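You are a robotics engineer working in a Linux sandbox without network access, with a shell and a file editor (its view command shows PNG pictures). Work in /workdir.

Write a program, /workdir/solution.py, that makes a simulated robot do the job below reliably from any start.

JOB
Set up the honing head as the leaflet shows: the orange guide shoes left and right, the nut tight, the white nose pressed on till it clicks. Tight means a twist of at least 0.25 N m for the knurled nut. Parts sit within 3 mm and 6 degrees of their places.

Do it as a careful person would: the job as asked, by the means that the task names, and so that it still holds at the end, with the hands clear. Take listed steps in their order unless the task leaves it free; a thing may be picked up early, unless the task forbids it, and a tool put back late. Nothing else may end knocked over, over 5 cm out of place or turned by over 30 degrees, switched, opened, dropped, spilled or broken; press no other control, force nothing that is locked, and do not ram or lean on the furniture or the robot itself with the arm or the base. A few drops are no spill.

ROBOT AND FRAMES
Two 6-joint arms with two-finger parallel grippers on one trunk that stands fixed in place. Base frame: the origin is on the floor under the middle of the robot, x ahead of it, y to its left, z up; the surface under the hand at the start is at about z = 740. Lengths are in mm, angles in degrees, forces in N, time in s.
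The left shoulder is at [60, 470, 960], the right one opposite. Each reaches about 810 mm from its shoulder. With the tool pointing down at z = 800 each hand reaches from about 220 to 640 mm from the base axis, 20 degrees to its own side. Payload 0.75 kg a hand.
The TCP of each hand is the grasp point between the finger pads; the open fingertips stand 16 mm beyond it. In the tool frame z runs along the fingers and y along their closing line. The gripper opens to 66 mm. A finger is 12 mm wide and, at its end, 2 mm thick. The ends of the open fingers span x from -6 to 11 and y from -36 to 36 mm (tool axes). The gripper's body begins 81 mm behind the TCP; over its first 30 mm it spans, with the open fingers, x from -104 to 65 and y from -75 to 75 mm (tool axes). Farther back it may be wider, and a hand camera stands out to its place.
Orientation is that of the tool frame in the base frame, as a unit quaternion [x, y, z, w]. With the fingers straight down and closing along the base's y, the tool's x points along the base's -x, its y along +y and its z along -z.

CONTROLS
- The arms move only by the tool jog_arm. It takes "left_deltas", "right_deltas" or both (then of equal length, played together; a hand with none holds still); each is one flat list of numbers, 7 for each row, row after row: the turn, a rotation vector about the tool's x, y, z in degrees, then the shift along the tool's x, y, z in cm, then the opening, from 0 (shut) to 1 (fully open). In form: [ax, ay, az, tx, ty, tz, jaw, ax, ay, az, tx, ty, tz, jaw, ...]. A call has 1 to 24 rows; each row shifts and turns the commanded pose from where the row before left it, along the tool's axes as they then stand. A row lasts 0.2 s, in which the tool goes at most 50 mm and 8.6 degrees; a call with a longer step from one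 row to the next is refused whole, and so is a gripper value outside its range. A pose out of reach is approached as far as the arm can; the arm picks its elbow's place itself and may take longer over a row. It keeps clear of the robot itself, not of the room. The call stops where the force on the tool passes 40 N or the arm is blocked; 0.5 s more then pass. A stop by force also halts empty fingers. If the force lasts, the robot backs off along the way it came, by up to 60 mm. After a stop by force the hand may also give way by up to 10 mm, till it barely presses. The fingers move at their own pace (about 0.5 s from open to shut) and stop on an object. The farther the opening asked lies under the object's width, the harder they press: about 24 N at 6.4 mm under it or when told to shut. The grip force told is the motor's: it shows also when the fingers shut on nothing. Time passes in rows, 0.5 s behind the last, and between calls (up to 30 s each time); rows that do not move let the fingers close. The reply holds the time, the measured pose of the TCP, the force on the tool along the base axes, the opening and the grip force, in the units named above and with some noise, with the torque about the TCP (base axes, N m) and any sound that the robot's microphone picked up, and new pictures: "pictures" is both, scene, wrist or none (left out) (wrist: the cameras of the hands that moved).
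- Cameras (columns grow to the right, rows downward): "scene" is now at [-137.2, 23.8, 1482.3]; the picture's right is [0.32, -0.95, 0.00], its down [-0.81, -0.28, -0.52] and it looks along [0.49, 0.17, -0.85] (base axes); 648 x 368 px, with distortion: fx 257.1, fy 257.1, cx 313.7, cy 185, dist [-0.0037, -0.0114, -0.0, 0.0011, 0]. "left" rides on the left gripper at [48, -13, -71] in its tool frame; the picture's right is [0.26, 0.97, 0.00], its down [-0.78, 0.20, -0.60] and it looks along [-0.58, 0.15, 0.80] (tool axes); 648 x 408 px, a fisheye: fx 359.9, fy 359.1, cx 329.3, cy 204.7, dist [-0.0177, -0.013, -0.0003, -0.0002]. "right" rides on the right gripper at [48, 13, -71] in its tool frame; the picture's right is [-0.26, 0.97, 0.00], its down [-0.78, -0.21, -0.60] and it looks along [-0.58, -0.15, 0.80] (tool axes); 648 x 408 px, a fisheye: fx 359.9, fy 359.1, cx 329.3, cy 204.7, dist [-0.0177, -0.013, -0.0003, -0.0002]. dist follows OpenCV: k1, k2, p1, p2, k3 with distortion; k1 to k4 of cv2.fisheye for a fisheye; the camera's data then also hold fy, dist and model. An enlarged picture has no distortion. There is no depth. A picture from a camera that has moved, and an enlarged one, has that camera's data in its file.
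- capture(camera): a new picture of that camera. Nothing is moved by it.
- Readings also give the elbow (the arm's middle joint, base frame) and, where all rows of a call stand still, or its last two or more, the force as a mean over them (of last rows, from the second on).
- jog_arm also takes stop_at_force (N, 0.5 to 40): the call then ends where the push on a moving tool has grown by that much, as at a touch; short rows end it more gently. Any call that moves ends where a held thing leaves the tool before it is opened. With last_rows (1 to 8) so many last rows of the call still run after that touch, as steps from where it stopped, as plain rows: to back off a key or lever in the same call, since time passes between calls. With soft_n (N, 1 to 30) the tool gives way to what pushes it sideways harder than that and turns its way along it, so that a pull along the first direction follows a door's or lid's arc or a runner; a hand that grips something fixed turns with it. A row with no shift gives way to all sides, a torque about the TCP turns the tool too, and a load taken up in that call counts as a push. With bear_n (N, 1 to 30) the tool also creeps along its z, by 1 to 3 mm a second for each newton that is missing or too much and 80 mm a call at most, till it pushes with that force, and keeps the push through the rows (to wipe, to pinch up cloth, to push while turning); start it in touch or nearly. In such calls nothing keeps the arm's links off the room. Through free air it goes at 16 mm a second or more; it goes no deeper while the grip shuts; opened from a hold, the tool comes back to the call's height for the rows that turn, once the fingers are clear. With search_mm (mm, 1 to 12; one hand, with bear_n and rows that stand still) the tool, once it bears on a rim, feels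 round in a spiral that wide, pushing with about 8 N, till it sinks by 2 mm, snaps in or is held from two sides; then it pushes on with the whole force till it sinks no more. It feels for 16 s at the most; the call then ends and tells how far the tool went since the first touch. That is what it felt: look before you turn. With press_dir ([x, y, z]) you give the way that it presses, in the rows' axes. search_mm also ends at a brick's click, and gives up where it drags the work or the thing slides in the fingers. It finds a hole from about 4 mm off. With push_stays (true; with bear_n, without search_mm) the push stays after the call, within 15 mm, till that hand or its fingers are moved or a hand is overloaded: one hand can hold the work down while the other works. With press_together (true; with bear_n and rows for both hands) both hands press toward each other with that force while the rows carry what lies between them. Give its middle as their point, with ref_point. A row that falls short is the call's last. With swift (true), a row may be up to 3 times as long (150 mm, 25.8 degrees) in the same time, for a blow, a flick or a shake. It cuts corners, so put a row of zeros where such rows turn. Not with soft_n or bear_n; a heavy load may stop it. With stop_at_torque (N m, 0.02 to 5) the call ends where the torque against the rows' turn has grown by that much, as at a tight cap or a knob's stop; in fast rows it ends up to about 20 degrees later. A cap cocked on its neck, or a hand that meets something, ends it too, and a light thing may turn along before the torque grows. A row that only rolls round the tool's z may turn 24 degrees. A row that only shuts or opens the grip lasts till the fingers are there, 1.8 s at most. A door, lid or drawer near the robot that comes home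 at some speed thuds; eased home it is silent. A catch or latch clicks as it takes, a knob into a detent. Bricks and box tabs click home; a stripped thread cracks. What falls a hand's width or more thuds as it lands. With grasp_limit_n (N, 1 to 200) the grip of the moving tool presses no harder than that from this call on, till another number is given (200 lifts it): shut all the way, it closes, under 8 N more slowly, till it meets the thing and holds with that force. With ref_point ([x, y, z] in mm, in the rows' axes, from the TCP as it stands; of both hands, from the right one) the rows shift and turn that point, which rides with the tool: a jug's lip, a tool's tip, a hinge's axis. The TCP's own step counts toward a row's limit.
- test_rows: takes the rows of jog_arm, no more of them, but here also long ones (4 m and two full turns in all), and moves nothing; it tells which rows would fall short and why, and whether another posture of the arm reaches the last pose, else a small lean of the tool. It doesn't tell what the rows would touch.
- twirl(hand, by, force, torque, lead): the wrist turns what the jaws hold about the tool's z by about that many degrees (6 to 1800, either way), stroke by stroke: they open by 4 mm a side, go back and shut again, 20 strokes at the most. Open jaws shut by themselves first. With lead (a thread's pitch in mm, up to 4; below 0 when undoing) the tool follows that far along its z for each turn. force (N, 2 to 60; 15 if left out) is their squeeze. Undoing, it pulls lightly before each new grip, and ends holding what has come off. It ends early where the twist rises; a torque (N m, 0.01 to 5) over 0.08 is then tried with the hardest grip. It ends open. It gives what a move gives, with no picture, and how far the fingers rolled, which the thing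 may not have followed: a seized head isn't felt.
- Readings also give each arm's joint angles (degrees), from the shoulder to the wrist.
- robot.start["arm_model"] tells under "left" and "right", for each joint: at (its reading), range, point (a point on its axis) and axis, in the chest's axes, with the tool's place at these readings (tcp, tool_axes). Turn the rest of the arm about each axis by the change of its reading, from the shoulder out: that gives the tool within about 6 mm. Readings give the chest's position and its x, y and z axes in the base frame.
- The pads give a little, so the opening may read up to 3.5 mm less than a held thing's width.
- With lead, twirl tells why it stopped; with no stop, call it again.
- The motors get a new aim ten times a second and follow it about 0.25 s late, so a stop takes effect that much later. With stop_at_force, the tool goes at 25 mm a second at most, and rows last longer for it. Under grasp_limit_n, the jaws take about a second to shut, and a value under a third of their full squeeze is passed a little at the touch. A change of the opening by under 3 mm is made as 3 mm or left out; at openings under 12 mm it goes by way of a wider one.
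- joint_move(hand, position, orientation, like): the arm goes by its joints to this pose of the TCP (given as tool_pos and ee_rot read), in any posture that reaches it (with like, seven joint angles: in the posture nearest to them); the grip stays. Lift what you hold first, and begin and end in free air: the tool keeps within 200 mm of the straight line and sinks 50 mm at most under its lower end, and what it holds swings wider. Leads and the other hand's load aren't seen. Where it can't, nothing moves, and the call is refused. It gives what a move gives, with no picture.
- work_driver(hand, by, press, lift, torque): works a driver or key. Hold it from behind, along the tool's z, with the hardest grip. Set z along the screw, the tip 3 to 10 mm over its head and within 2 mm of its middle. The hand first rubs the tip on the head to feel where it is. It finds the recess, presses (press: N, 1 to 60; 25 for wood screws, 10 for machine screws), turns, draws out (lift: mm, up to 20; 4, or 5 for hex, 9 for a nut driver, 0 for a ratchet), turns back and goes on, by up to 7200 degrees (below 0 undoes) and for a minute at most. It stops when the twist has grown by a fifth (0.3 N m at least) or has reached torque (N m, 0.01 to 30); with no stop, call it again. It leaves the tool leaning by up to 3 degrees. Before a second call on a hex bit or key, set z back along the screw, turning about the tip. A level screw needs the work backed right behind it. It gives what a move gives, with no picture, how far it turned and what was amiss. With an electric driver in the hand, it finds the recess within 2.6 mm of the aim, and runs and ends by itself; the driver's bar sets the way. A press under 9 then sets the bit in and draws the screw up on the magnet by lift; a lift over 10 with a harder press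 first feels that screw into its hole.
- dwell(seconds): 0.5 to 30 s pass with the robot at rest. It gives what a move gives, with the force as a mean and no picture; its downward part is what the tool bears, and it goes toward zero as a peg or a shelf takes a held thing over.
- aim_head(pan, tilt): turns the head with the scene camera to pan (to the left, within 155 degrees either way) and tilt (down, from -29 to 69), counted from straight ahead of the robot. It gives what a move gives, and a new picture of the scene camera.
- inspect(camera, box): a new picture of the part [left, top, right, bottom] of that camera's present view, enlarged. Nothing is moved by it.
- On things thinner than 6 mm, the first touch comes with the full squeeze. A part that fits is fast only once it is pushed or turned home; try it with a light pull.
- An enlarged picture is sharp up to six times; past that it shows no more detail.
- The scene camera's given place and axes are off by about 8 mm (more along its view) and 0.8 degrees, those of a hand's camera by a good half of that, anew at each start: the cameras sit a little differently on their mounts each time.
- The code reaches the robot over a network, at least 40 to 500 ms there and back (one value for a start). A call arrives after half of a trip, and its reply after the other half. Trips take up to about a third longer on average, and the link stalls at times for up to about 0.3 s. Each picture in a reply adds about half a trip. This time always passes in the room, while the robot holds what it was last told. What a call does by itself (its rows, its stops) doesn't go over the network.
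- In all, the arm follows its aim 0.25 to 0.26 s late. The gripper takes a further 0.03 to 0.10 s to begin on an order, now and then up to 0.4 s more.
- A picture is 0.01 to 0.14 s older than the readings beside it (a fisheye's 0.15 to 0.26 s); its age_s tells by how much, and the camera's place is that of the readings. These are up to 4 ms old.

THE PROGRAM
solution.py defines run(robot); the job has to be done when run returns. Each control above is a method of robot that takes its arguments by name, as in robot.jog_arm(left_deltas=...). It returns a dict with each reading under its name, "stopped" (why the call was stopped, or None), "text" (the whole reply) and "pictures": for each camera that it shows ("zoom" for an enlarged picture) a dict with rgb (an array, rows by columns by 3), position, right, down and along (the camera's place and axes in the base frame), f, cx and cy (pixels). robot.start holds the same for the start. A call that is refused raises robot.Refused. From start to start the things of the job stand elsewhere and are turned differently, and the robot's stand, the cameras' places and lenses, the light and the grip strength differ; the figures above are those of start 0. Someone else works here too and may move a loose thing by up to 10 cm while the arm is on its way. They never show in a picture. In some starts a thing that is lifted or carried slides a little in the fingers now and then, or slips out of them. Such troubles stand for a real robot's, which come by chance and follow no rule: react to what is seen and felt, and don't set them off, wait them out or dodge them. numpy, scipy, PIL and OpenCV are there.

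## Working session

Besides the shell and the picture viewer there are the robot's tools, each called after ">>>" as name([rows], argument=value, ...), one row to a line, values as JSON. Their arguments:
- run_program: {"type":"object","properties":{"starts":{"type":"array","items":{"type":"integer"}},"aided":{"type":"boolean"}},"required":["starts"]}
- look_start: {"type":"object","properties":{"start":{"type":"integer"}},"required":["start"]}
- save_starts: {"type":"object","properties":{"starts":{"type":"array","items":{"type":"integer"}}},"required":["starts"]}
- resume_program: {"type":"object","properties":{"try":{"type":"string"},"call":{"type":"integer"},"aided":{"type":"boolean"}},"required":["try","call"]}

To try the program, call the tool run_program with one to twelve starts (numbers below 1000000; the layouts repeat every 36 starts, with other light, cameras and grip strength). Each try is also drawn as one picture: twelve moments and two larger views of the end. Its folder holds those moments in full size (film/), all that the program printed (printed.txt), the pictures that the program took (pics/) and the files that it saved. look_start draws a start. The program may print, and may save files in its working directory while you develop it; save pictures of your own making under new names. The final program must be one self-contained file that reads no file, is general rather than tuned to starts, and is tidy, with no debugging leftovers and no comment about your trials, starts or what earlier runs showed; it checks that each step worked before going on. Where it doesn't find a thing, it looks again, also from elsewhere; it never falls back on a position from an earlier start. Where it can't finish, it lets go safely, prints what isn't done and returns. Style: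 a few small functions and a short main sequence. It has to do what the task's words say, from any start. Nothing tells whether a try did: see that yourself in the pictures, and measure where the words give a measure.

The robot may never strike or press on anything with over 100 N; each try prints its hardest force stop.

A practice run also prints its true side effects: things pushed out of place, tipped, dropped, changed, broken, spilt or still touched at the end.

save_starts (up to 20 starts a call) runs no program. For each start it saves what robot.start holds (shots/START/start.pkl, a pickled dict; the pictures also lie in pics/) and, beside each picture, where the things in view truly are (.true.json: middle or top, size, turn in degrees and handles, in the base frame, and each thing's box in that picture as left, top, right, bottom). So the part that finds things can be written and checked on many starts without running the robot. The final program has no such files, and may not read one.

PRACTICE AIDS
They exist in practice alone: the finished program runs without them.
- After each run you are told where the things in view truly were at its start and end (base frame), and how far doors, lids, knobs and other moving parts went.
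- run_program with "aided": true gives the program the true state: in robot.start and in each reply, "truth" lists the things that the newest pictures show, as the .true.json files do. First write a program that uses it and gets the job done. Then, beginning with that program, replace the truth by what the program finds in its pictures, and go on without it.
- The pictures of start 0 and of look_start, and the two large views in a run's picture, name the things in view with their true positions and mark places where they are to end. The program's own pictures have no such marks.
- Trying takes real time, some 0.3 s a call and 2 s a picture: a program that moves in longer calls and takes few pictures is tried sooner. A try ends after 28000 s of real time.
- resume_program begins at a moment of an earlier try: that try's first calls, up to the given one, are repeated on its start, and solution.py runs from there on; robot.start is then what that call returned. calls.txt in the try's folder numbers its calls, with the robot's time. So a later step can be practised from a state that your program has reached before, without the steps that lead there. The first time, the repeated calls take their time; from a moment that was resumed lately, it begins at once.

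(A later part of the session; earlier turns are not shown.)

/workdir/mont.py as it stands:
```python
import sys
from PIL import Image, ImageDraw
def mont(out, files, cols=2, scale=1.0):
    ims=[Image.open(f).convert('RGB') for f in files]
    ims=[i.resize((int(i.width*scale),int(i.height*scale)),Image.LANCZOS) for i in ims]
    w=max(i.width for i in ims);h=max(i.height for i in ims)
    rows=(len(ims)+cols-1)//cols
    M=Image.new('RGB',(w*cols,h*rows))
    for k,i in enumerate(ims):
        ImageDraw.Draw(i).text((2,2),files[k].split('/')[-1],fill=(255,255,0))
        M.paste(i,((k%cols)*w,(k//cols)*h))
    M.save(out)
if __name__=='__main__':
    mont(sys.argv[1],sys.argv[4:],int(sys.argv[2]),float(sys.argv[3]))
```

View /workdir/runs/030_start14/film.png

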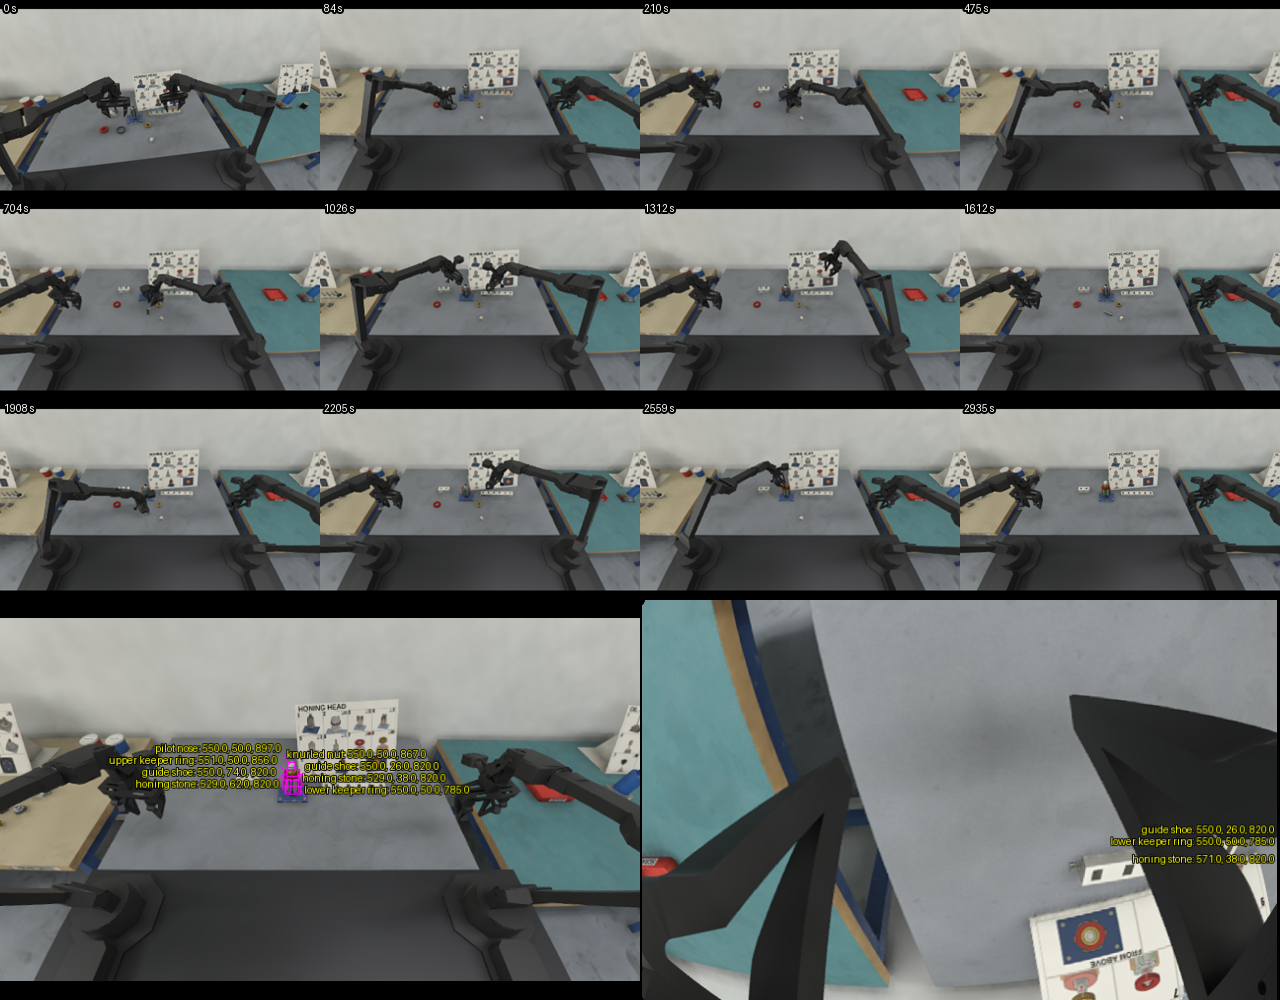

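```bash
cd /workdir && grep -v "^    [lr] #" runs/030_start14/log.txt | grep -v "settle\|lower " | awk '/MOUNT stone/{c++} c>=1' | grep -n "" | grep -v "HEAD s=" | sed -n 1,200p | cut -c1-200
```

```text
1:MOUNT stone 353
2:<scan #359 [[466.0, 286.0], [463.0, -30.0], [341.0, -45.0]] 1s
3:>pick #359 stone right part [ 575.  -202.1  773.7] lean 0 hand [ 569.2 -202.1  792. ] az -0 t 25 low g25 e20
4:  L84 RACK s=0.94 r=13 d=[ 5.79 -1.72  0.01] w=[-0.71  0.26  0.56] 0.1s
5:  L85 STONE s=0.87 r=8 d=[-3.07  0.7   3.67] w=[0.01 0.75 0.03] 0.2s
6:  L86 STONE s=0.86 r=6 d=[ 0.84 -0.1  -1.37] w=[0.07 0.01 0.38] 0.2s
7:  L87 STONE s=0.91 r=4 d=[-0.52  0.2  -0.42] w=[-0.09 -0.   -0.86] 0.2s
8:  L88 STONE s=0.83 r=5 d=[ 0.17  0.5  -0.37] w=[-0.55 -1.19  0.03] 0.2s
9:<pick #381 w 10.8 F 33.0 held [-5.38 -0.41 47.64] [0.53 1.37 1.13] 1s
10:<free_place #381 [380.  55. 740.] lean 0 rest 0 hand [383.2  50.3 787.4] az 122 t 24 low 0s
11:  L89 STONE s=0.90 r=5 d=[-0.22  0.49 -3.76] w=[-1.69 -0.44  0.79] 0.2s
12:<set_down #402 [380.65  57.36 769.46] 1s
13:>pick #402 stone left part [380.6  57.4 769.5] lean 0 hand [380.8  57.1 788.7] az -150 t 25 low g25 e17
14:  L90 STONE s=0.80 r=25 d=[  0.96 -10.13   4.86] w=[ 0.38  0.35 -0.04] 0.3s
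15:  L91 STONE s=0.80 r=6 d=[ 0.02 -0.72 -0.01] w=[-0.   -0.13  0.58] 0.2s
16:  L92 STONE s=0.81 r=4 d=[ 0.15 -0.29 -0.11] w=[-0.02  0.07  0.15] 0.2s
17:  L93 STONE s=0.87 r=5 d=[ 0.96  0.01 -2.4 ] w=[1.59 0.01 0.68] 0.2s
18:<pick #429 w 18.0 F 33.1 held [ 0.08  0.48 52.37] [ 1.24 -0.26 -0.39] 1s
19:>thread #429 stone
21:  L95 STONE s=0.89 r=5 d=[ 0.08 -0.1  -0.18] w=[ 0.15  0.11 -0.06] 0.2s
23:  L97 STONE s=0.95 r=5 d=[0.2  0.59 0.37] w=[-0.54  0.1   0.27] 0.1s
24:<watch #436 [-3.3  -0.19 39.8 ] [-0.08 -0.41] 1s
26:  L99 STONE s=0.88 r=5 d=[ 0.2  -0.45 -0.43] w=[0.35 0.22 0.02] 0.1s
28:  L101 STONE s=0.90 r=5 d=[-1.64 -2.02  0.94] w=[ 0.96 -0.89  0.02] 0.1s
29:<watch #447 [-2.85 -0.57  3.62] [1.27 0.81] 1s
31:  L103 STONE s=0.90 r=5 d=[ 0.42  0.28 -0.19] w=[-0.28  0.43 -0.38] 0.1s
33:  L105 STONE s=0.93 r=5 d=[-1.15 -1.54  0.84] w=[ 0.96 -1.13  0.16] 0.1s
34:<watch #462 [ 0.35 -0.44 -4.74] [1.29 0.67] 1s
35:<thread #462  4s
38:<height_over_seat #474 stone -0.1843892451230431 [ 0.12  0.22 -0.18] lean 0.9 2s
39:CHECKPOINT done3 call 474 t 
40:MOUNT stone 474
41:<scan #480 [[466.0, 286.0], [463.0, -30.0], [341.0, -45.0]] 1s
42:>pick #480 stone right part [576.1 -67.1 773.7] lean 0 hand [570.4 -67.1 792. ] az -0 t 35 low g35 e19
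43:  L108 RACK s=0.91 r=13 d=[ 5.93 -3.59 -0.11] w=[-0.43 -0.21  0.43] 0.1s
44:  L109 STONE s=0.88 r=8 d=[-3.26  0.62  3.15] w=[-0.11  0.86  0.01] 0.2s
45:  L110 STONE s=0.89 r=6 d=[ 0.09 -0.11 -0.88] w=[-0.08  0.23 -0.32] 0.2s
46:  L111 STONE s=0.92 r=4 d=[ 0.71  0.24 -0.76] w=[-0.02 -0.25 -0.1 ] 0.1s
47:  L112 STONE s=0.91 r=5 d=[ 0.47 -0.15 -0.43] w=[-0.56 -0.51  0.62] 0.2s
48:<pick #502 w 10.8 F 33.5 held [-5.33 -0.26 48.41] [0.25 0.8  0.07] 1s
49:<free_place #502 [380.  55. 740.] lean 0 rest 0 hand [380.3  49.4 788.2] az 90 t 34 low 0s
50:  L113 STONE s=0.89 r=5 d=[-0.03 -0.26 -0.1 ] w=[-0.04  0.01 -0.  ] 0.1s
51:<set_down #518 [379.61  55.73 769.46] 1s
52:>pick #518 stone left part [379.6  55.7 769.5] lean 0 hand [379.6  49.9 787.7] az -90 t 30 low g30 e20
53:  L114 STONE s=0.85 r=25 d=[ 4.1  -9.39  5.89] w=[0.29 0.39 0.06] 0.2s
54:  L115 STONE s=0.87 r=6 d=[ 0.02 -1.29 -0.59] w=[-0.31  0.02 -0.14] 0.1s
55:  L116 STONE s=0.87 r=4 d=[ 0.12 -0.5  -0.68] w=[ 0.05 -0.03  0.03] 0.2s
56:  L117 STONE s=0.85 r=5 d=[ 0.21  0.73 -0.84] w=[ 0.21 -0.41 -0.2 ] 0.1s
57:<pick #536 w 10.8 F 33.1 held [-6.39 -0.19 49.29] [ 0.39  0.04 -0.64] 1s
58:>thread #536 stone
62:  L121 STONE s=0.83 r=5 d=[-1.91 -1.22  0.26] w=[-0.25 -0.57 -3.27] 0.1s
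63:<watch #543 [-4.15  0.14 42.59] [-0.15 -0.64] 1s
65:  L123 STONE s=0.89 r=5 d=[ 1.17  1.76 -0.07] w=[0.28 0.33 4.06] 0.1s
67:  L125 STONE s=0.86 r=5 d=[-0.14 -1.25  0.06] w=[-0.19 -0.04 -1.39] 0.1s
68:<watch #553 [-3.39 -0.48  6.06] [0.58 0.99] 1s
70:  L127 STONE s=0.90 r=5 d=[-1.02  0.21  0.67] w=[0.49 0.17 0.46] 0.1s
72:  L129 STONE s=0.87 r=5 d=[-0.3  -1.77  1.1 ] w=[-1.18  0.12 -1.78] 0.1s
73:<watch #573 [ 0.36  0.3  -4.57] [0.4  1.55] 1s
74:<thread #573  3s
77:<height_over_seat #596 stone 0.7115871439096964 [-0.6  -1.5   0.71] lean 0.1 2s
78:CHECKPOINT done4 call 596 t 
79:MOUNT stone 596
80:<scan #602 [[466.0, 286.0], [463.0, -30.0], [341.0, -45.0]] 1s
81:>pick #602 stone right part [ 575.4 -157.1  773.7] lean 0 hand [ 569.6 -157.1  792. ] az -0 t 25 low g25 e20
82:  L132 RACK s=0.94 r=13 d=[ 5.32 -2.81 -0.16] w=[-0.35  0.18  0.61] 0.1s
83:  L133 STONE s=0.88 r=8 d=[-2.84  0.62  3.66] w=[-0.07  0.55 -0.03] 0.2s
84:  L134 STONE s=0.89 r=6 d=[ 0.02 -0.06 -1.16] w=[ 0.01  0.3  -0.21] 0.1s
85:  L135 STONE s=0.87 r=4 d=[-0.62  0.54 -0.17] w=[ 0.13  0.17 -0.65] 0.1s
86:  L136 STONE s=0.86 r=5 d=[ 1.67  1.22 -0.65] w=[-0.58 -3.48  0.91] 0.1s
87:<pick #623 w 10.8 F 32.9 held [-7.23 -0.29 49.  ] [0.62 3.17 0.23] 1s
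88:<free_place #623 [380.  55. 740.] lean 0 rest 0 hand [372.8  52.8 788.7] az 17 t 22 low 0s
89:At the stone: stopped in row 5 (right hand): the held thing left the tool; the commanded pose is now the measured one.
90:>find #629 stone [516.32 -91.83 821.79]
91:<scan #633 [[466.0, 286.0], [463.0, -30.0], [341.0, -45.0]] 1s
92:<changes #633 [[591.0, -158.0], [525.0, -84.0]] 0s
93:<spot #636 S137 place [525. -84. 740.] sure 0.96 at [525. -82. 753.] lean 88 24s
94:<find #636 True [525.25 -81.87 753.  ] lean 88 25s
95:>pick #636 stone right part [525.1 -82.1 753. ] lean 92 hand [515.  -97.1 746.4] az -32 t 11 low g90 e12
96:  L138 STONE s=0.81 r=25 d=[  4.62   0.96 -10.31] w=[ 4.18 -6.93  1.64] 0.2s
97:  L139 STONE s=0.04 r=6 d=[-10.23   1.51  -0.67] w=[-4.25  1.35  0.28] 0.2s
98:At the stone: the stone isn't where it was.
99:>find #646 stone [529.71 -81.1  742.68]
100:<scan #650 [[466.0, 286.0], [463.0, -30.0], [341.0, -45.0]] 1s
101:<changes #650 [[591.0, -158.0], [427.0, -97.0]] 0s
102:  L140 RACK s=0.95 r=13 d=[-0.9   0.54  0.34] w=[-0.   -0.31  0.63] 0.1s
103:<spot #654 S141 place [ 591. -158.  740.] sure 0.73 at [574. -94. 768.] lean 86 23s
104:<spot #658 S142 place [427. -97. 740.] sure 1.08 at [433. -91. 745.] lean 98 22s
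105:<find #658 True [432.86 -91.   744.94] lean 82 46s
106:>pick #658 stone right part [432.9 -91.  744.9] lean 82 hand [432.8 -90.5 735.6] az 64 t 9 low g90 e20
107:  L143 STONE s=0.78 r=25 d=[ 1.7  -3.75 -5.04] w=[ 1.11 -4.17  2.82] 0.2s
108:  L144 STONE s=0.66 r=6 d=[1.47 2.88 6.34] w=[-4.14  2.92 -0.37] 0.2s
109:  L145 STONE s=0.60 r=4 d=[ 1.07  0.97 -2.3 ] w=[ 3.71 -2.46  0.91] 0.2s
110:At the stone: the stone isn't where it was.
111:>find #674 stone [436.04 -91.87 746.24]
112:<scan #678 [[466.0, 286.0], [463.0, -30.0], [341.0, -45.0]] 1s
113:<changes #678 [[591.0, -158.0], [427.0, -97.0]] 0s
114:<spot #684 S146 place [427. -97. 740.] sure 0.82 at [433. -96. 749.] lean 88 26s
115:  L147 RACK s=0.97 r=5 d=[-0.12  0.14 -0.07] w=[-0.03  0.01 -0.02] 0.2s
116:<spot #692 S148 place [ 591. -158.  740.] sure 0.72 at [ 579. -133.  790.] lean 24 26s
117:<spot #696 S149 place [427. -97. 740.] sure 1.00 at [432. -96. 755.] lean 94 23s
118:<find #696 True [432.2  -95.74 755.02] lean 86 77s
119:>pick #696 stone right part [432.2 -95.7 755. ] lean 86 hand [ 420.2 -109.2  747.2] az 49 t 11 low g75 e20
120:  L150 STONE s=0.68 r=25 d=[-1.53 -0.99  2.96] w=[-2.6  -0.29 -0.83] 0.2s
121:  L151 STONE s=0.59 r=6 d=[ 0.82  1.57 -3.05] w=[ 2.42 -0.13  0.37] 0.2s
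122:  L152 STONE s=0.75 r=4 d=[ 0.28  0.5  -2.19] w=[ 2.93 -1.8   0.5 ] 0.2s
123:  L153 STONE s=0.83 r=5 d=[0.12 0.01 0.61] w=[-0.4  -0.08 -0.75] 0.2s
124:<pick #714 w 10.8 F 33.1 held [-10.14  -0.32  47.5 ] [ 0.34  2.84 -0.09] 1s
125:<free_place #714 [395.  81. 749.] lean 90 rest 90 hand [371.4  39.4 738.7] az 61 t 12 low 1s
126:  L154 STONE s=0.82 r=5 d=[ 0.3   0.26 -0.49] w=[ 0.16 -0.5   0.04] 0.2s
127:<set_down #729 [380.46  56.17 749.08] 2s
128:>pick #729 stone left part [380.6  56.4 749.1] lean 90 hand [389.   70.9 743.6] az -120 t 35 up g55 e19
129:  L155 STONE s=0.46 r=25 d=[ 4.82 -4.05  3.28] w=[ 0.32 -0.4   0.75] 0.3s
130:At the stone: the stone isn't where it was.
131:>find #738 stone [380.59  56.38 749.08]
132:<scan #742 [[466.0, 286.0], [463.0, -30.0], [341.0, -45.0]] 1s
133:<changes #742 [[591.0, -158.0], [374.0, 43.0]] 0s
134:<spot #745 S156 place [374.  43. 740.] sure 0.90 at [380.  51. 757.] lean 94 28s
135:<find #745 True [379.53  50.73 756.53] lean 86 29s
136:>pick #745 stone left part [379.7  50.9 756.5] lean 94 hand [387.7  65.  749.3] az -119 t 39 up g55 e12
137:  L157 STONE s=0.61 r=25 d=[ -1.56 -12.6   -2.05] w=[ 0.34 -0.01  1.15] 0.2s
138:At the stone: the stone isn't where it was.
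139:>find #754 stone [379.66  50.95 756.51]
140:<scan #758 [[466.0, 286.0], [463.0, -30.0], [340.0, -45.0]] 1s
141:<changes #758 [[591.0, -158.0], [374.0, 43.0]] 0s
142:<spot #764 S158 place [374.  43. 740.] sure 0.98 at [381.  51. 755.] lean 86 25s
143:<find #764 True [380.91  51.15 755.34] lean 86 27s
144:>pick #764 stone left part [380.9  51.2 755.3] lean 86 hand [382.8  52.2 748.8] az 46 t 31 up g55 e7
145:  L159 STONE s=0.64 r=25 d=[-1.58 -5.25 -0.99] w=[3.2  1.74 2.19] 0.2s
146:At the stone: the left hand can't reach [366.  17. 782.].
147:>find #776 stone [379.33  45.9  754.35]
148:<scan #783 [[466.0, 286.0], [463.0, -30.0], [341.0, -45.0]] 1s
149:<changes #783 [[591.0, -158.0], [374.0, 43.0]] 0s
150:<spot #786 S160 place [374.  43. 740.] sure 0.99 at [383.  47. 751.] lean 92 27s
151:<find #786 True [383.55  47.43 751.16] lean 88 29s
152:>pick #786 stone left part [383.5  47.4 751.2] lean 88 hand [384.1  45.6 748.3] az -106 t 44 low g45 e13
153:  L161 STONE s=0.55 r=25 d=[ -2.91 -12.1    1.63] w=[-0.49  1.42 -0.35] 0.2s
154:  L162 STONE s=0.47 r=6 d=[-0.88 -0.39  0.52] w=[ 0.23  1.04 -0.06] 0.2s
155:At the stone: the stone isn't where it was.
156:>find #799 stone [380.63  35.33 752.78]
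157:<scan #806 [[466.0, 286.0], [463.0, -30.0], [341.0, -45.0]] 1s
158:<changes #806 [[591.0, -158.0], [374.0, 43.0]] 0s
159:<spot #809 S163 place [374.  43. 740.] sure 1.01 at [382.  49. 749.] lean 77 24s
160:<find #809 True [382.2   48.58 749.41] lean 77 25s
161:>pick #809 stone left part [382.2  48.6 749.4] lean 77 hand [390.9  65.6 747.9] az -116 t 37 low g40 e20
162:  L164 STONE s=0.68 r=25 d=[ -1.75 -11.11  -4.16] w=[-4.16  3.06 -0.26] 0.3s
163:  L165 STONE s=0.57 r=6 d=[1.51 2.72 5.58] w=[-1.61  1.85  0.18] 0.2s
164:  L166 STONE s=0.51 r=4 d=[0.94 2.85 0.99] w=[1.47 0.34 0.01] 0.2s
165:  L167 STONE s=0.56 r=5 d=[ 0.93 -0.92  0.5 ] w=[-2.21  0.57  0.91] 0.2s
166:  L168 STONE s=0.47 r=14 d=[ 1.59 -0.29  5.54] w=[-2.17 -2.97  2.91] 0.2s
167:  L169 STONE s=0.55 r=14 d=[ 0.26 -0.83  2.73] w=[-0.58 -1.21 -1.4 ] 0.2s
168:  L170 STONE s=0.50 r=14 d=[ 0.36 -1.49 -0.12] w=[-1.14  0.06 -0.72] 0.1s
169:  L171 STONE s=0.55 r=14 d=[ 0.37 -3.95 -4.09] w=[-1.68  1.3   1.73] 0.2s
170:  L172 STONE s=0.33 r=14 d=[ 3.28  5.16 -5.03] w=[0.61 0.78 1.9 ] 0.2s
171:  L173 STONE s=0.32 r=14 d=[-0.28 -4.77  2.47] w=[-0.69  0.01 -0.46] 0.1s
172:  L174 STONE s=0.49 r=14 d=[ 2.42  2.98 16.58] w=[-0.87 -1.91  1.24] 0.1s
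173:  L175 STONE s=0.45 r=14 d=[ 2.92  5.16 16.55] w=[-1.01 -0.14 -1.07] 0.1s
174:  L176 STONE s=0.31 r=14 d=[ 2.66 -6.49  4.44] w=[-0.72  0.53 -0.05] 0.2s
175:  L177 STONE s=0.35 r=14 d=[  2.11   1.56 -13.95] w=[5.43 0.29 3.14] 0.1s
176:  L178 STONE s=0.34 r=14 d=[  3.89   5.12 -13.  ] w=[-2.95  2.58  3.4 ] 0.1s
177:<pick #826 w 11.0 F 33.7 held [-4.33 -0.1  43.56] [-1.06  1.18 -0.56] 3s
178:<free_place #826 [380.  80. 740.] lean 0 rest 0 hand [376.8  76.7 783.3] az -134 t 41 up 0s
179:  L179 STONE s=0.53 r=5 d=[0.58 0.31 1.17] w=[ 0.68 -0.14 -0.87] 0.2s
180:  L180 STONE s=0.35 r=14 d=[7.16 5.85 5.62] w=[-0.19 -0.46 -1.27] 0.2s
181:  L181 STONE s=0.38 r=14 d=[ 1.19  1.68 -1.69] w=[ 0.49  0.13 -3.63] 0.2s
182:  L182 STONE s=0.72 r=14 d=[1.05 0.55 0.41] w=[ 2.53 -3.61 -1.46] 0.1s
183:  L183 STONE s=0.56 r=14 d=[-3.74 -2.54 -2.84] w=[0.02 1.16 0.13] 0.2s
184:  L184 STONE s=0.50 r=14 d=[-6.79 -4.7  -5.71] w=[ 1.85 -0.54 -0.09] 0.1s
185:<set_down #843 [380.15  78.37 769.46] 2s
186:>pick #843 stone left part [380.2  78.4 769.5] lean 0 hand [376.1  74.3 787.7] az 45 t 25 low g25 e20
187:  L185 STONE s=0.86 r=25 d=[-2.98  3.4   4.31] w=[0.4  0.18 1.  ] 0.2s
188:  L186 STONE s=0.85 r=6 d=[ 0.36 -0.37 -0.61] w=[ 0.01 -0.03  0.42] 0.2s
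189:  L187 STONE s=0.89 r=4 d=[-0.14 -0.44 -0.51] w=[ 0.04 -0.08  0.19] 0.2s
190:  L188 STONE s=0.84 r=5 d=[ 0.53 -0.85 -0.17] w=[ 0.55 -0.4   0.46] 0.1s
191:<pick #858 w 11.0 F 32.6 held [-5.15  0.55 47.98] [ 1.04 -0.29  0.46] 1s
192:>thread #858 stone
194:  L190 STONE s=0.85 r=5 d=[ 0.08 -0.   -0.2 ] w=[ 0.27  0.01 -0.02] 0.1s
196:  L192 STONE s=0.90 r=5 d=[ 0.38  0.47 -0.24] w=[0.11 0.26 2.67] 0.1s
197:<watch #864 [-2.86 -3.88 43.02] [ 0.74 -0.59] 1s
199:  L194 STONE s=0.83 r=5 d=[ 0.7   0.39 -0.09] w=[-0.22  0.51 -0.69] 0.1s
201:  L196 STONE s=0.82 r=5 d=[ 0.31 -0.38 -0.03] w=[ 0.48  0.13 -0.28] 0.1s
202:<watch #874 [-2.96 -1.02  7.01] [-0.02  0.82] 1s
204:  L198 STONE s=0.83 r=5 d=[-0.39  0.16 -0.01] w=[ 0.12 -0.32  0.55] 0.1s
206:  L200 STONE s=0.81 r=5 d=[-0.42 -1.88  0.72] w=[ 0.43 -0.12  0.02] 0.1s
207:<watch #883 [ 0.47 -0.32 -5.59] [0.21 0.51] 1s
208:<thread #883  4s
211:<height_over_seat #902 stone -0.16735104700387637 [-0.48 -0.16 -0.17] lean 0.8 2s
212:CHECKPOINT done5 call 902 t 
213:MOUNT stone 902
214:<scan #908 [[466.0, 286.0], [463.0, -30.0], [341.0, -45.0]] 1s
215:>pick #908 stone right part [ 575.8 -112.1  773.7] lean 0 hand [ 570.  -112.1  792. ] az -0 t 25 low g25 e20
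216:  L203 RACK s=0.96 r=12 d=[ 6.05 -2.02  0.28] w=[-0.54  0.16  0.5 ] 0.2s
217:  L204 STONE s=0.88 r=8 d=[-4.42  0.73  4.5 ] w=[ 0.03  1.13 -0.37] 0.2s
218:  L205 STONE s=0.88 r=6 d=[ 1.19 -0.38 -2.17] w=[ 0.06 -0.44  0.36] 0.2s
219:  L206 STONE s=0.94 r=4 d=[-0.38  0.   -0.89] w=[-0.1  -0.36 -0.36] 0.2s
220:  L207 STONE s=0.76 r=5 d=[-0.19  0.4  -4.79] w=[ 1.06 -0.51 -0.8 ] 0.2s
221:<pick #930 w 10.8 F 33.0 held [-5.55 -0.9  51.8 ] [-0.94  0.46  1.64] 1s
222:<free_place #930 [380.  55. 740.] lean 0 rest 0 hand [374.6  52.6 791.5] az 15 t 25 low 0s
223:  L208 STONE s=0.86 r=5 d=[ 1.54 -0.01 -1.03] w=[ 0.33 -0.62  1.7 ] 0.2s
224:<set_down #953 [380.33  56.41 769.46] 1s
225:>pick #953 stone left part [380.3  56.4 769.5] lean 0 hand [380.1  56.3 788.7] az -75 t 25 low g25 e20
```

```bash
cd /workdir && d=runs/030_start14; ls $d | head -5; ls $d/L138a.jpg; python3 mont.py v/m.png 4 0.6 $d/S137.jpg $d/L138a.jpg $d/L139a.jpg $d/S142.jpg $d/L143a.jpg $d/L144a.jpg $d/L145a.jpg $d/S149.jpg $d/L150a.jpg $d/L151a.jpg $d/L152a.jpg $d/L155a.jpg; python3 mont.py v/m2.png 4 0.6 $d/S156.jpg $d/L157a.jpg $d/S158.jpg $d/L159a.jpg $d/S160.jpg $d/L161a.jpg $d/L162a.jpg $d/S163.jpg $d/L164a.jpg $d/L165a.jpg $d/L166a.jpg $d/L167a.jpg; cat vis.py
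```

```text
L001.pkl
L001a.jpg
L002.pkl
L002a.jpg
L003.pkl
runs/030_start14/L138a.jpg


class Shape:
    """A thing's sharp edges, round outlines and convex solids, in its own frame."""

    def __init__(self, spacing=1.0):
        self.spacing = spacing
        self.points, self.tangents = np.zeros((0, 3)), np.zeros((0, 3))
        self.limbs, self.wires, self.solids = [], [], []

    def count(self, length):
        """How many points stand for a straight edge; long edges get fewer for their length."""
        return int(np.sqrt(8 * length) / self.spacing + 1.37)

    def line(self, *corners):
        corners = np.array(corners, float)
        for a, b in zip(corners, corners[1:]):
            length = np.linalg.norm(b - a)
            n = self.count(length)
            self.points = np.r_[self.points, a + np.outer((np.arange(n) + 0.5) / n, b - a)]
            self.tangents = np.r_[self.tangents, np.tile((b - a) / length, (n, 1))]

    def arc(self, r, z, start=0, end=360):
        n = max(2, int(np.radians(end - start) * r / self.spacing + 0.37))
        a = start + (np.arange(n) + 0.5) / n * (end - start)
        self.points = np.r_[self.points, np.c_[polar(r, a), np.full(n, z)]]
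        self.tangents = np.r_[self.tangents, np.c_[polar(1, a + 90), np.zeros(n)]]

    def solid(self, corners):
        faces = ConvexHull(corners).equations
        self.solids.append(faces[np.unique(faces.round(3), axis=0, return_index=True)[1]])

    def block(self, lower, upper, edges=True):
        """A convex solid between two outlines with matching corners."""
        self.solid(np.r_[lower, upper])
        if edges:
            self.line(*lower, lower[0])
            self.line(*upper, upper[0])
            for a, b in zip(lower, upper):
                self.line(a, b)

    def box(self, x0, x1, y0, y1, z0, z1, edges=True):
        self.block(*[[(x0, y0, z), (x1, y0, z), (x1, y1, z), (x0, y1, z)] for z in (z0, z1)], edges)

    def soft_box(self, x0, x1, y0, y1, z0, z1, r):
        """A box whose edges are rounded to the radius r."""
        corners = np.array(list(product((x0 + r, x1 - r), (y0 + r, y1 - r), (z0 + r, z1 - r))))
        for a, b in combinations(corners, 2):
            if (a != b).sum() == 1:
                outward = np.sign(a - corners.mean(0)) * (a == b)
                self.wires.append((np.linspace(a, b, self.count(size(b - a))), r, outward))
        ways = unit(np.array([way for way in product((-1, 0, 1), repeat=3) if 0 < np.abs(way).sum() < 3]))
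        self.solids.append(np.c_[ways, -(corners @ ways.T).max(0) - 0.95 * r])

    def round(self, r0, z0, r1, z1, rims=(0, 1)):
        """A cylinder or cone about z."""
        self.limbs.append((r0, z0, r1, z1))
        for k in rims:
            self.arc(*((r0, z0), (r1, z1))[k])
        self.solid(np.r_[circle(r0, z0), circle(r1, z1)])

    def ring(self, *profile):
        """A convex profile of (r, z), turned about z; its first side is the outer wall."""
        self.limbs.append((*profile[0], *profile[1]))
        inner = min(r for r, _ in profile)
        for r, z in profile:
            self.arc(r, z)
        for a in np.arange(0, 360, 20)[:, None] + [0, 10, 20]:
            self.solid(np.vstack([np.c_[polar(r * (1.012 if r < inner + 2 else 1), a), [z] * 3] for r, z in profile]))

    def edges(self, eye):
        """Points and directions of all edges, with the outlines as seen from eye."""
        points, tangents = [self.points], [self.tangents]
        for r0, z0, r1, z1 in self.limbs:
            r = r0 + (r1 - r0) * (eye[2] - z0) / (z1 - z0)
            c = r / max(np.hypot(*eye[:2]), 1e-6)
            n = self.count(z1 - z0)
            for side in (-1, 1) if abs(c) < 1 else ():
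                u = polar(1, np.degrees(np.arctan2(eye[1], eye[0]) + side * np.arccos(c)))[0]
                a, b = np.r_[r0 * u, z0], np.r_[r1 * u, z1]
                points.append(a + np.outer((np.arange(n) + 0.5) / n, b - a))
                tangents.append(np.tile((b - a) / np.linalg.norm(b - a), (n, 1)))
        for middle, radius, outward in self.wires:
            along = unit(np.gradient(middle, axis=0))
            across = unit(np.cross(along, middle - eye))
            for way in (across, -across):
                keep = (way * outward > -1e-3).all(1)
                points.append((middle + radius * way)[keep])
                tangents.append(along[keep])
        return np.vstack(points), np.vstack(tangents)

    @cached_property
    def cloud(self):
        return np.vstack([self.edges(np.array([500.0, 200, 500]))[0], *[wire[0] for wire in self.wires]])

    @cached_property
    def usual(self):
        """How many edge points show from a usual side."""
        eye = np.array([120.0, 100, 130])
        return np.sum(~self.hides(eye, self.edges(eye)[0], -0.12))

    @cached_property
    def middle(self):
        return (self.cloud.min(0) + self.cloud.max(0)) / 2

    @cached_property
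    def height(self):
        return self.cloud[:, 2].max()

    @cached_property
    def span(self):
        return np.ptp(self.cloud, axis=0).max()

    def lowest(self, T):
        return (self.cloud @ T[2, :3]).min() + T[2, 3]

    def distance(self, points):
        """About how far the nearest of some points is from this shape."""
        return min([(points @ faces[:, :3].T + faces[:, 3]).max(1).min() for faces in self.solids] or [np.inf])

    def hides(self, eye, points, margin):
        """Which points lie behind this shape, grown by margin."""
        hidden = np.zeros(len(points), bool)
        for faces in self.solids:
            at_eye = faces[:, :3] @ eye + faces[:, 3] - margin
            rate = (points - eye) @ faces[:, :3].T
            t = -at_eye / np.where(np.abs(rate) < 1e-9, 1e-9, rate)
            enter = np.where(rate < -1e-9, t, 0).max(1)
            hidden |= enter < np.minimum(np.where(rate < -1e-9, 1, t).min(1), 1)
        return hidden


class Assembly(Shape):
    """Several shapes, each at its pose."""

    def __init__(self, members):
        super().__init__()
        self.members = members

    def edges(self, eye):
        seen = [(*shape.edges(apply(inv(T), eye)), T) for shape, T in self.members]
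        return np.vstack([apply(T, p) for p, _, T in seen]), np.vstack([t @ T[:3, :3].T for _, t, T in seen])

    def hides(self, eye, points, margin):
        return np.any([shape.hides(apply(inv(T), eye), apply(inv(T), points), margin)
                       for shape, T in self.members], axis=0)


def camera_pose(data):
    return pose(ortho(np.c_[data["right"], data["down"], data["along"]]), data["position"])


class Picture:
    """An enlarged picture; T is its camera's pose and cover what may hide things in it."""

    def __init__(self, data):
        self.rgb = np.asarray(data["rgb"])
        self.T = camera_pose(data)
        self.f, self.centre = data["f"], np.array([data["cx"], data["cy"]])
        self.tone = cv2.GaussianBlur(16 * np.sqrt(self.rgb.astype(np.float32) + 4), (0, 0), 0.9)
        self.cover, self.fields = [], {}

    def project(self, points):
        v = apply(inv(self.T), points)
        return self.centre + self.f * v[:, :2] / np.maximum(v[:, 2:], 1), v

    def ray(self, pixel):
        return self.T[:3, :3] @ np.r_[(pixel - self.centre) / self.f, 1]

    def inside(self, pixels, border=3):
        return ((pixels > border) & (pixels < np.array(self.rgb.shape[1::-1]) - 1 - border)).all(1)

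    def normals(self, points, tangents):
        along = self.project(points + 0.1 * tangents)[0] - self.project(points)[0]
        length = np.linalg.norm(along, axis=1, keepdims=True)
        return along[:, ::-1] * [1, -1] / np.maximum(length, 1e-9)

    def shows(self, shape, T, points, others=()):
        """Which points of a shape, given in its own frame, this picture can show."""
        eye, world = self.T[:3, 3], apply(T, points)
        keep = self.inside(self.project(world)[0]) & ~shape.hides(apply(inv(T), eye), points, -0.12)
        for other, at in [*self.cover, *others]:
            keep[keep] = ~other.hides(apply(inv(at), eye), apply(inv(at), world[keep]), 0.3)
        return keep

    def visible(self, shape, T, others=()):
        """The shape's edge points and their directions, as far as this picture can show them."""
        points, tangents = shape.edges(apply(inv(T), self.T[:3, 3]))
        keep = self.shows(shape, T, points, others)
        return points[keep], tangents[keep]

    def edge_field(self, scale):
        """Strength and doubled direction of the edges that show at a scale of so many pixels."""
        if scale not in self.fields:
            tone = cv2.GaussianBlur(self.tone, (0, 0), 0.4 * scale)
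            gx, gy = (cv2.Sobel(tone, cv2.CV_32F, *d) * (scale / 8) for d in ((1, 0), (0, 1)))
            xx, xy, yy = (gx * gx).sum(2), (gx * gy).sum(2), (gy * gy).sum(2)
            field = np.dstack([xx - yy, 2 * xy]) / (xx + yy + 16)[..., None]
            self.fields[scale] = cv2.GaussianBlur(field, (0, 0), 0.8 * scale)
        return self.fields[scale]

    @cached_property
    def background(self):
        return np.median(self.rgb[::4, ::4], axis=(0, 1))

    @cached_property
    def hue(self):
        """Red over green and green over blue, as logarithms."""
        return -np.diff(np.log(cv2.GaussianBlur(self.rgb, (0, 0), 1) + 4.0))

    def colour(self, points):
        """The colour at some points, as a multiple of the table's."""
        pixels = self.project(points)[0]
        u, v = pixels[self.inside(pixels)].round().astype(int).T
        return (np.median(self.rgb[v, u], axis=0) + 4) / (self.background + 4) if len(u) else np.ones(3)

    def steps(self, pixels, normals, reach, count=5):
        """Offsets and strengths of the clearest steps of colour across each edge point."""
        offsets = np.arange(-reach - 1, reach + 2)
        profile = 0
        for side in (-2, 0, 2):
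            at = (pixels + side * normals[:, ::-1] * [1, -1])[:, None] + offsets[:, None] * normals[:, None]
            profile = profile + cv2.remap(self.tone, at.astype(np.float32), None, cv2.INTER_LINEAR,
                                          borderMode=cv2.BORDER_REPLICATE)
        slope = np.linalg.norm(profile[:, 2:] - profile[:, :-2], axis=2) / 6
        a, b, c = slope[:, :-2], slope[:, 1:-1], slope[:, 2:]
        peak = np.where((b > a) & (b >= c), b, 0)
        where = offsets[2:-2] + np.clip(0.5 * (a - c) / np.minimum(a - 2 * b + c, -1e-6), -0.5, 0.5)
        best = np.argsort(-peak, axis=1)[:, :count]
        peak = np.take_along_axis(peak, best, 1) ** 2
        return np.take_along_axis(where, best, 1), peak / (peak + 9)


def belief(sigma_mm, sigma_degrees, axes=np.eye(3)):
    """Information matrix of a pose that is known this well along and about the given axes."""
    sigma = np.r_[np.broadcast_to(sigma_mm, 3), np.radians(np.broadcast_to(sigma_degrees, 3))]
    B = np.kron(np.eye(2), axes)
    return B @ np.diag(sigma ** -2.0) @ B.T


def refine(pictures, shape, T, guess, about, information, others=(), widths=(8, 4, 2, 1)):
    """Pull the shape's edges onto those in the pictures; gives its pose and how well it fits."""
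    local = apply(inv(guess), about)
    score = 0.0
    for width in widths:
        seen = []
        for picture in pictures:
            points, tangents = picture.visible(shape, T, others)
            if len(points) > 5:
                pixels = picture.project(apply(T, points))[0]
                normals = picture.normals(apply(T, points), tangents @ T[:3, :3].T)
                where, strength = picture.steps(pixels, normals, int(2.5 * width) + 4)
                seen.append((picture, points, normals, (pixels * normals).sum(1)[:, None] + where, strength))
        if not seen:
            return T, 0.0
        for _ in range(6):
            centre = apply(T, local)
            H = information.copy()
            g = information @ np.r_[about - centre, rotvec(guess[:3, :3] @ T[:3, :3].T)]
            matches = []
            for picture, points, normals, where, strength in seen:
                world = apply(T, points)
                pixels, v = picture.project(world)
                miss = where - (pixels * normals).sum(1)[:, None]
                like = strength * np.exp(-0.5 * (miss / width) ** 2)
                share = like / (like.sum(1, keepdims=True) + 0.15)
                slope = np.c_[normals, -(normals * v[:, :2]).sum(1) / v[:, 2]] * picture.f / v[:, 2:]
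                slope = slope @ picture.T[:3, :3].T
                J = np.c_[slope, np.cross(world - centre, slope)]
                weight = min(1, 100 / len(points)) / width ** 2
                H += weight * (J.T * share.sum(1)) @ J
                g += weight * J.T @ (share * miss).sum(1)
                matches.append((strength * np.exp(-0.5 * (miss / 1.5) ** 2)).max(1))
            T = twist(np.linalg.solve(H, g), centre) @ T
        score = np.concatenate(matches).mean()
    return T, score


def candidates(picture, shape, T, axes, radius, others=(), count=2):
    """Poses, shifted by up to radius (mm) along two axes, at which the shape's edges match best, with their votes."""
    points, tangents = picture.visible(shape, T, others)
    if len(points) < 10:
        return []
    every = len(points) // 150 + 1
    world = apply(T, points[::every])
    normals = picture.normals(world, tangents[::every] @ T[:3, :3].T)
    pixel = picture.project(world)[1][:, 2].mean() / picture.f
    step = max(pixel, min(radius / 30, 2.0))
    n = int(radius / step)
    field = picture.edge_field(round(4 * step / pixel) / 4)
    P = np.c_[picture.f * np.eye(3, 2), [*picture.centre, 1]] @ inv(picture.T)[:3]
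    votes = 0
    for point, (a, b) in zip(world - n * step * axes.sum(1), normals):
        H = np.c_[step * P[:, :3] @ axes, P @ [*point, 1]]
        seen = cv2.warpPerspective(field, H, (2 * n + 1,) * 2, flags=cv2.WARP_INVERSE_MAP)
        votes = votes + seen[..., 0] * float(a * a - b * b) + seen[..., 1] * float(2 * a * b)
    rows, columns = np.nonzero((votes == cv2.dilate(votes, np.ones((5, 5)))) & (votes > 0))
    best = np.argsort(-votes[rows, columns])[:count]
    return [(shift(*axes @ (step * (np.array([column, row]) - n))) @ T, votes[row, column] / len(world))
            for row, column in zip(rows[best], columns[best])]


def best(fits):
    return max(fits, key=lambda fit: fit[1], default=(None, 0.0))


def locate(pictures, shape, guess, about, information, radius, others=(), turns=(0,), depths=(0,)):
    """The best fit of a shape that lies within radius of the guess, and its score."""
    starts = [(guess, 0)]
    for picture, turn, depth in product(pictures, turns, depths):
        sight = unit(about - picture.T[:3, 3])
        T = twist(np.r_[depth * sight, np.radians(turn) * sight], about) @ guess
        starts += candidates(picture, shape, T, picture.T[:3, :2], radius, others, 2 if len(depths) == 1 else 1)
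    fits = [refine(pictures, shape, T, guess, about, information, others, (4, 2)) for T, _ in starts]
    fits.sort(key=lambda fit: -fit[1])
    return best(refine(pictures, shape, T, guess, about, information, others, (2.5, 1.5, 1)) for T, _ in fits[:3])


def fuse(fits, point):
    """The pose that agrees best with those seen from several cameras, each unsure of depth."""
    first, H, g = fits[0][1], np.zeros((6, 6)), np.zeros(6)
    for picture, T in fits:
        sight = unit(apply(T, point) - picture.T[:3, 3])
        weight = belief([2, 0.35, 0.35], [0.7, 2, 2], np.linalg.svd(sight[:, None])[0])
        H += weight
        g += weight @ gap(first @ shift(*point), T @ shift(*point))
    return twist(np.linalg.solve(H, g), apply(first, point)) @ first
```

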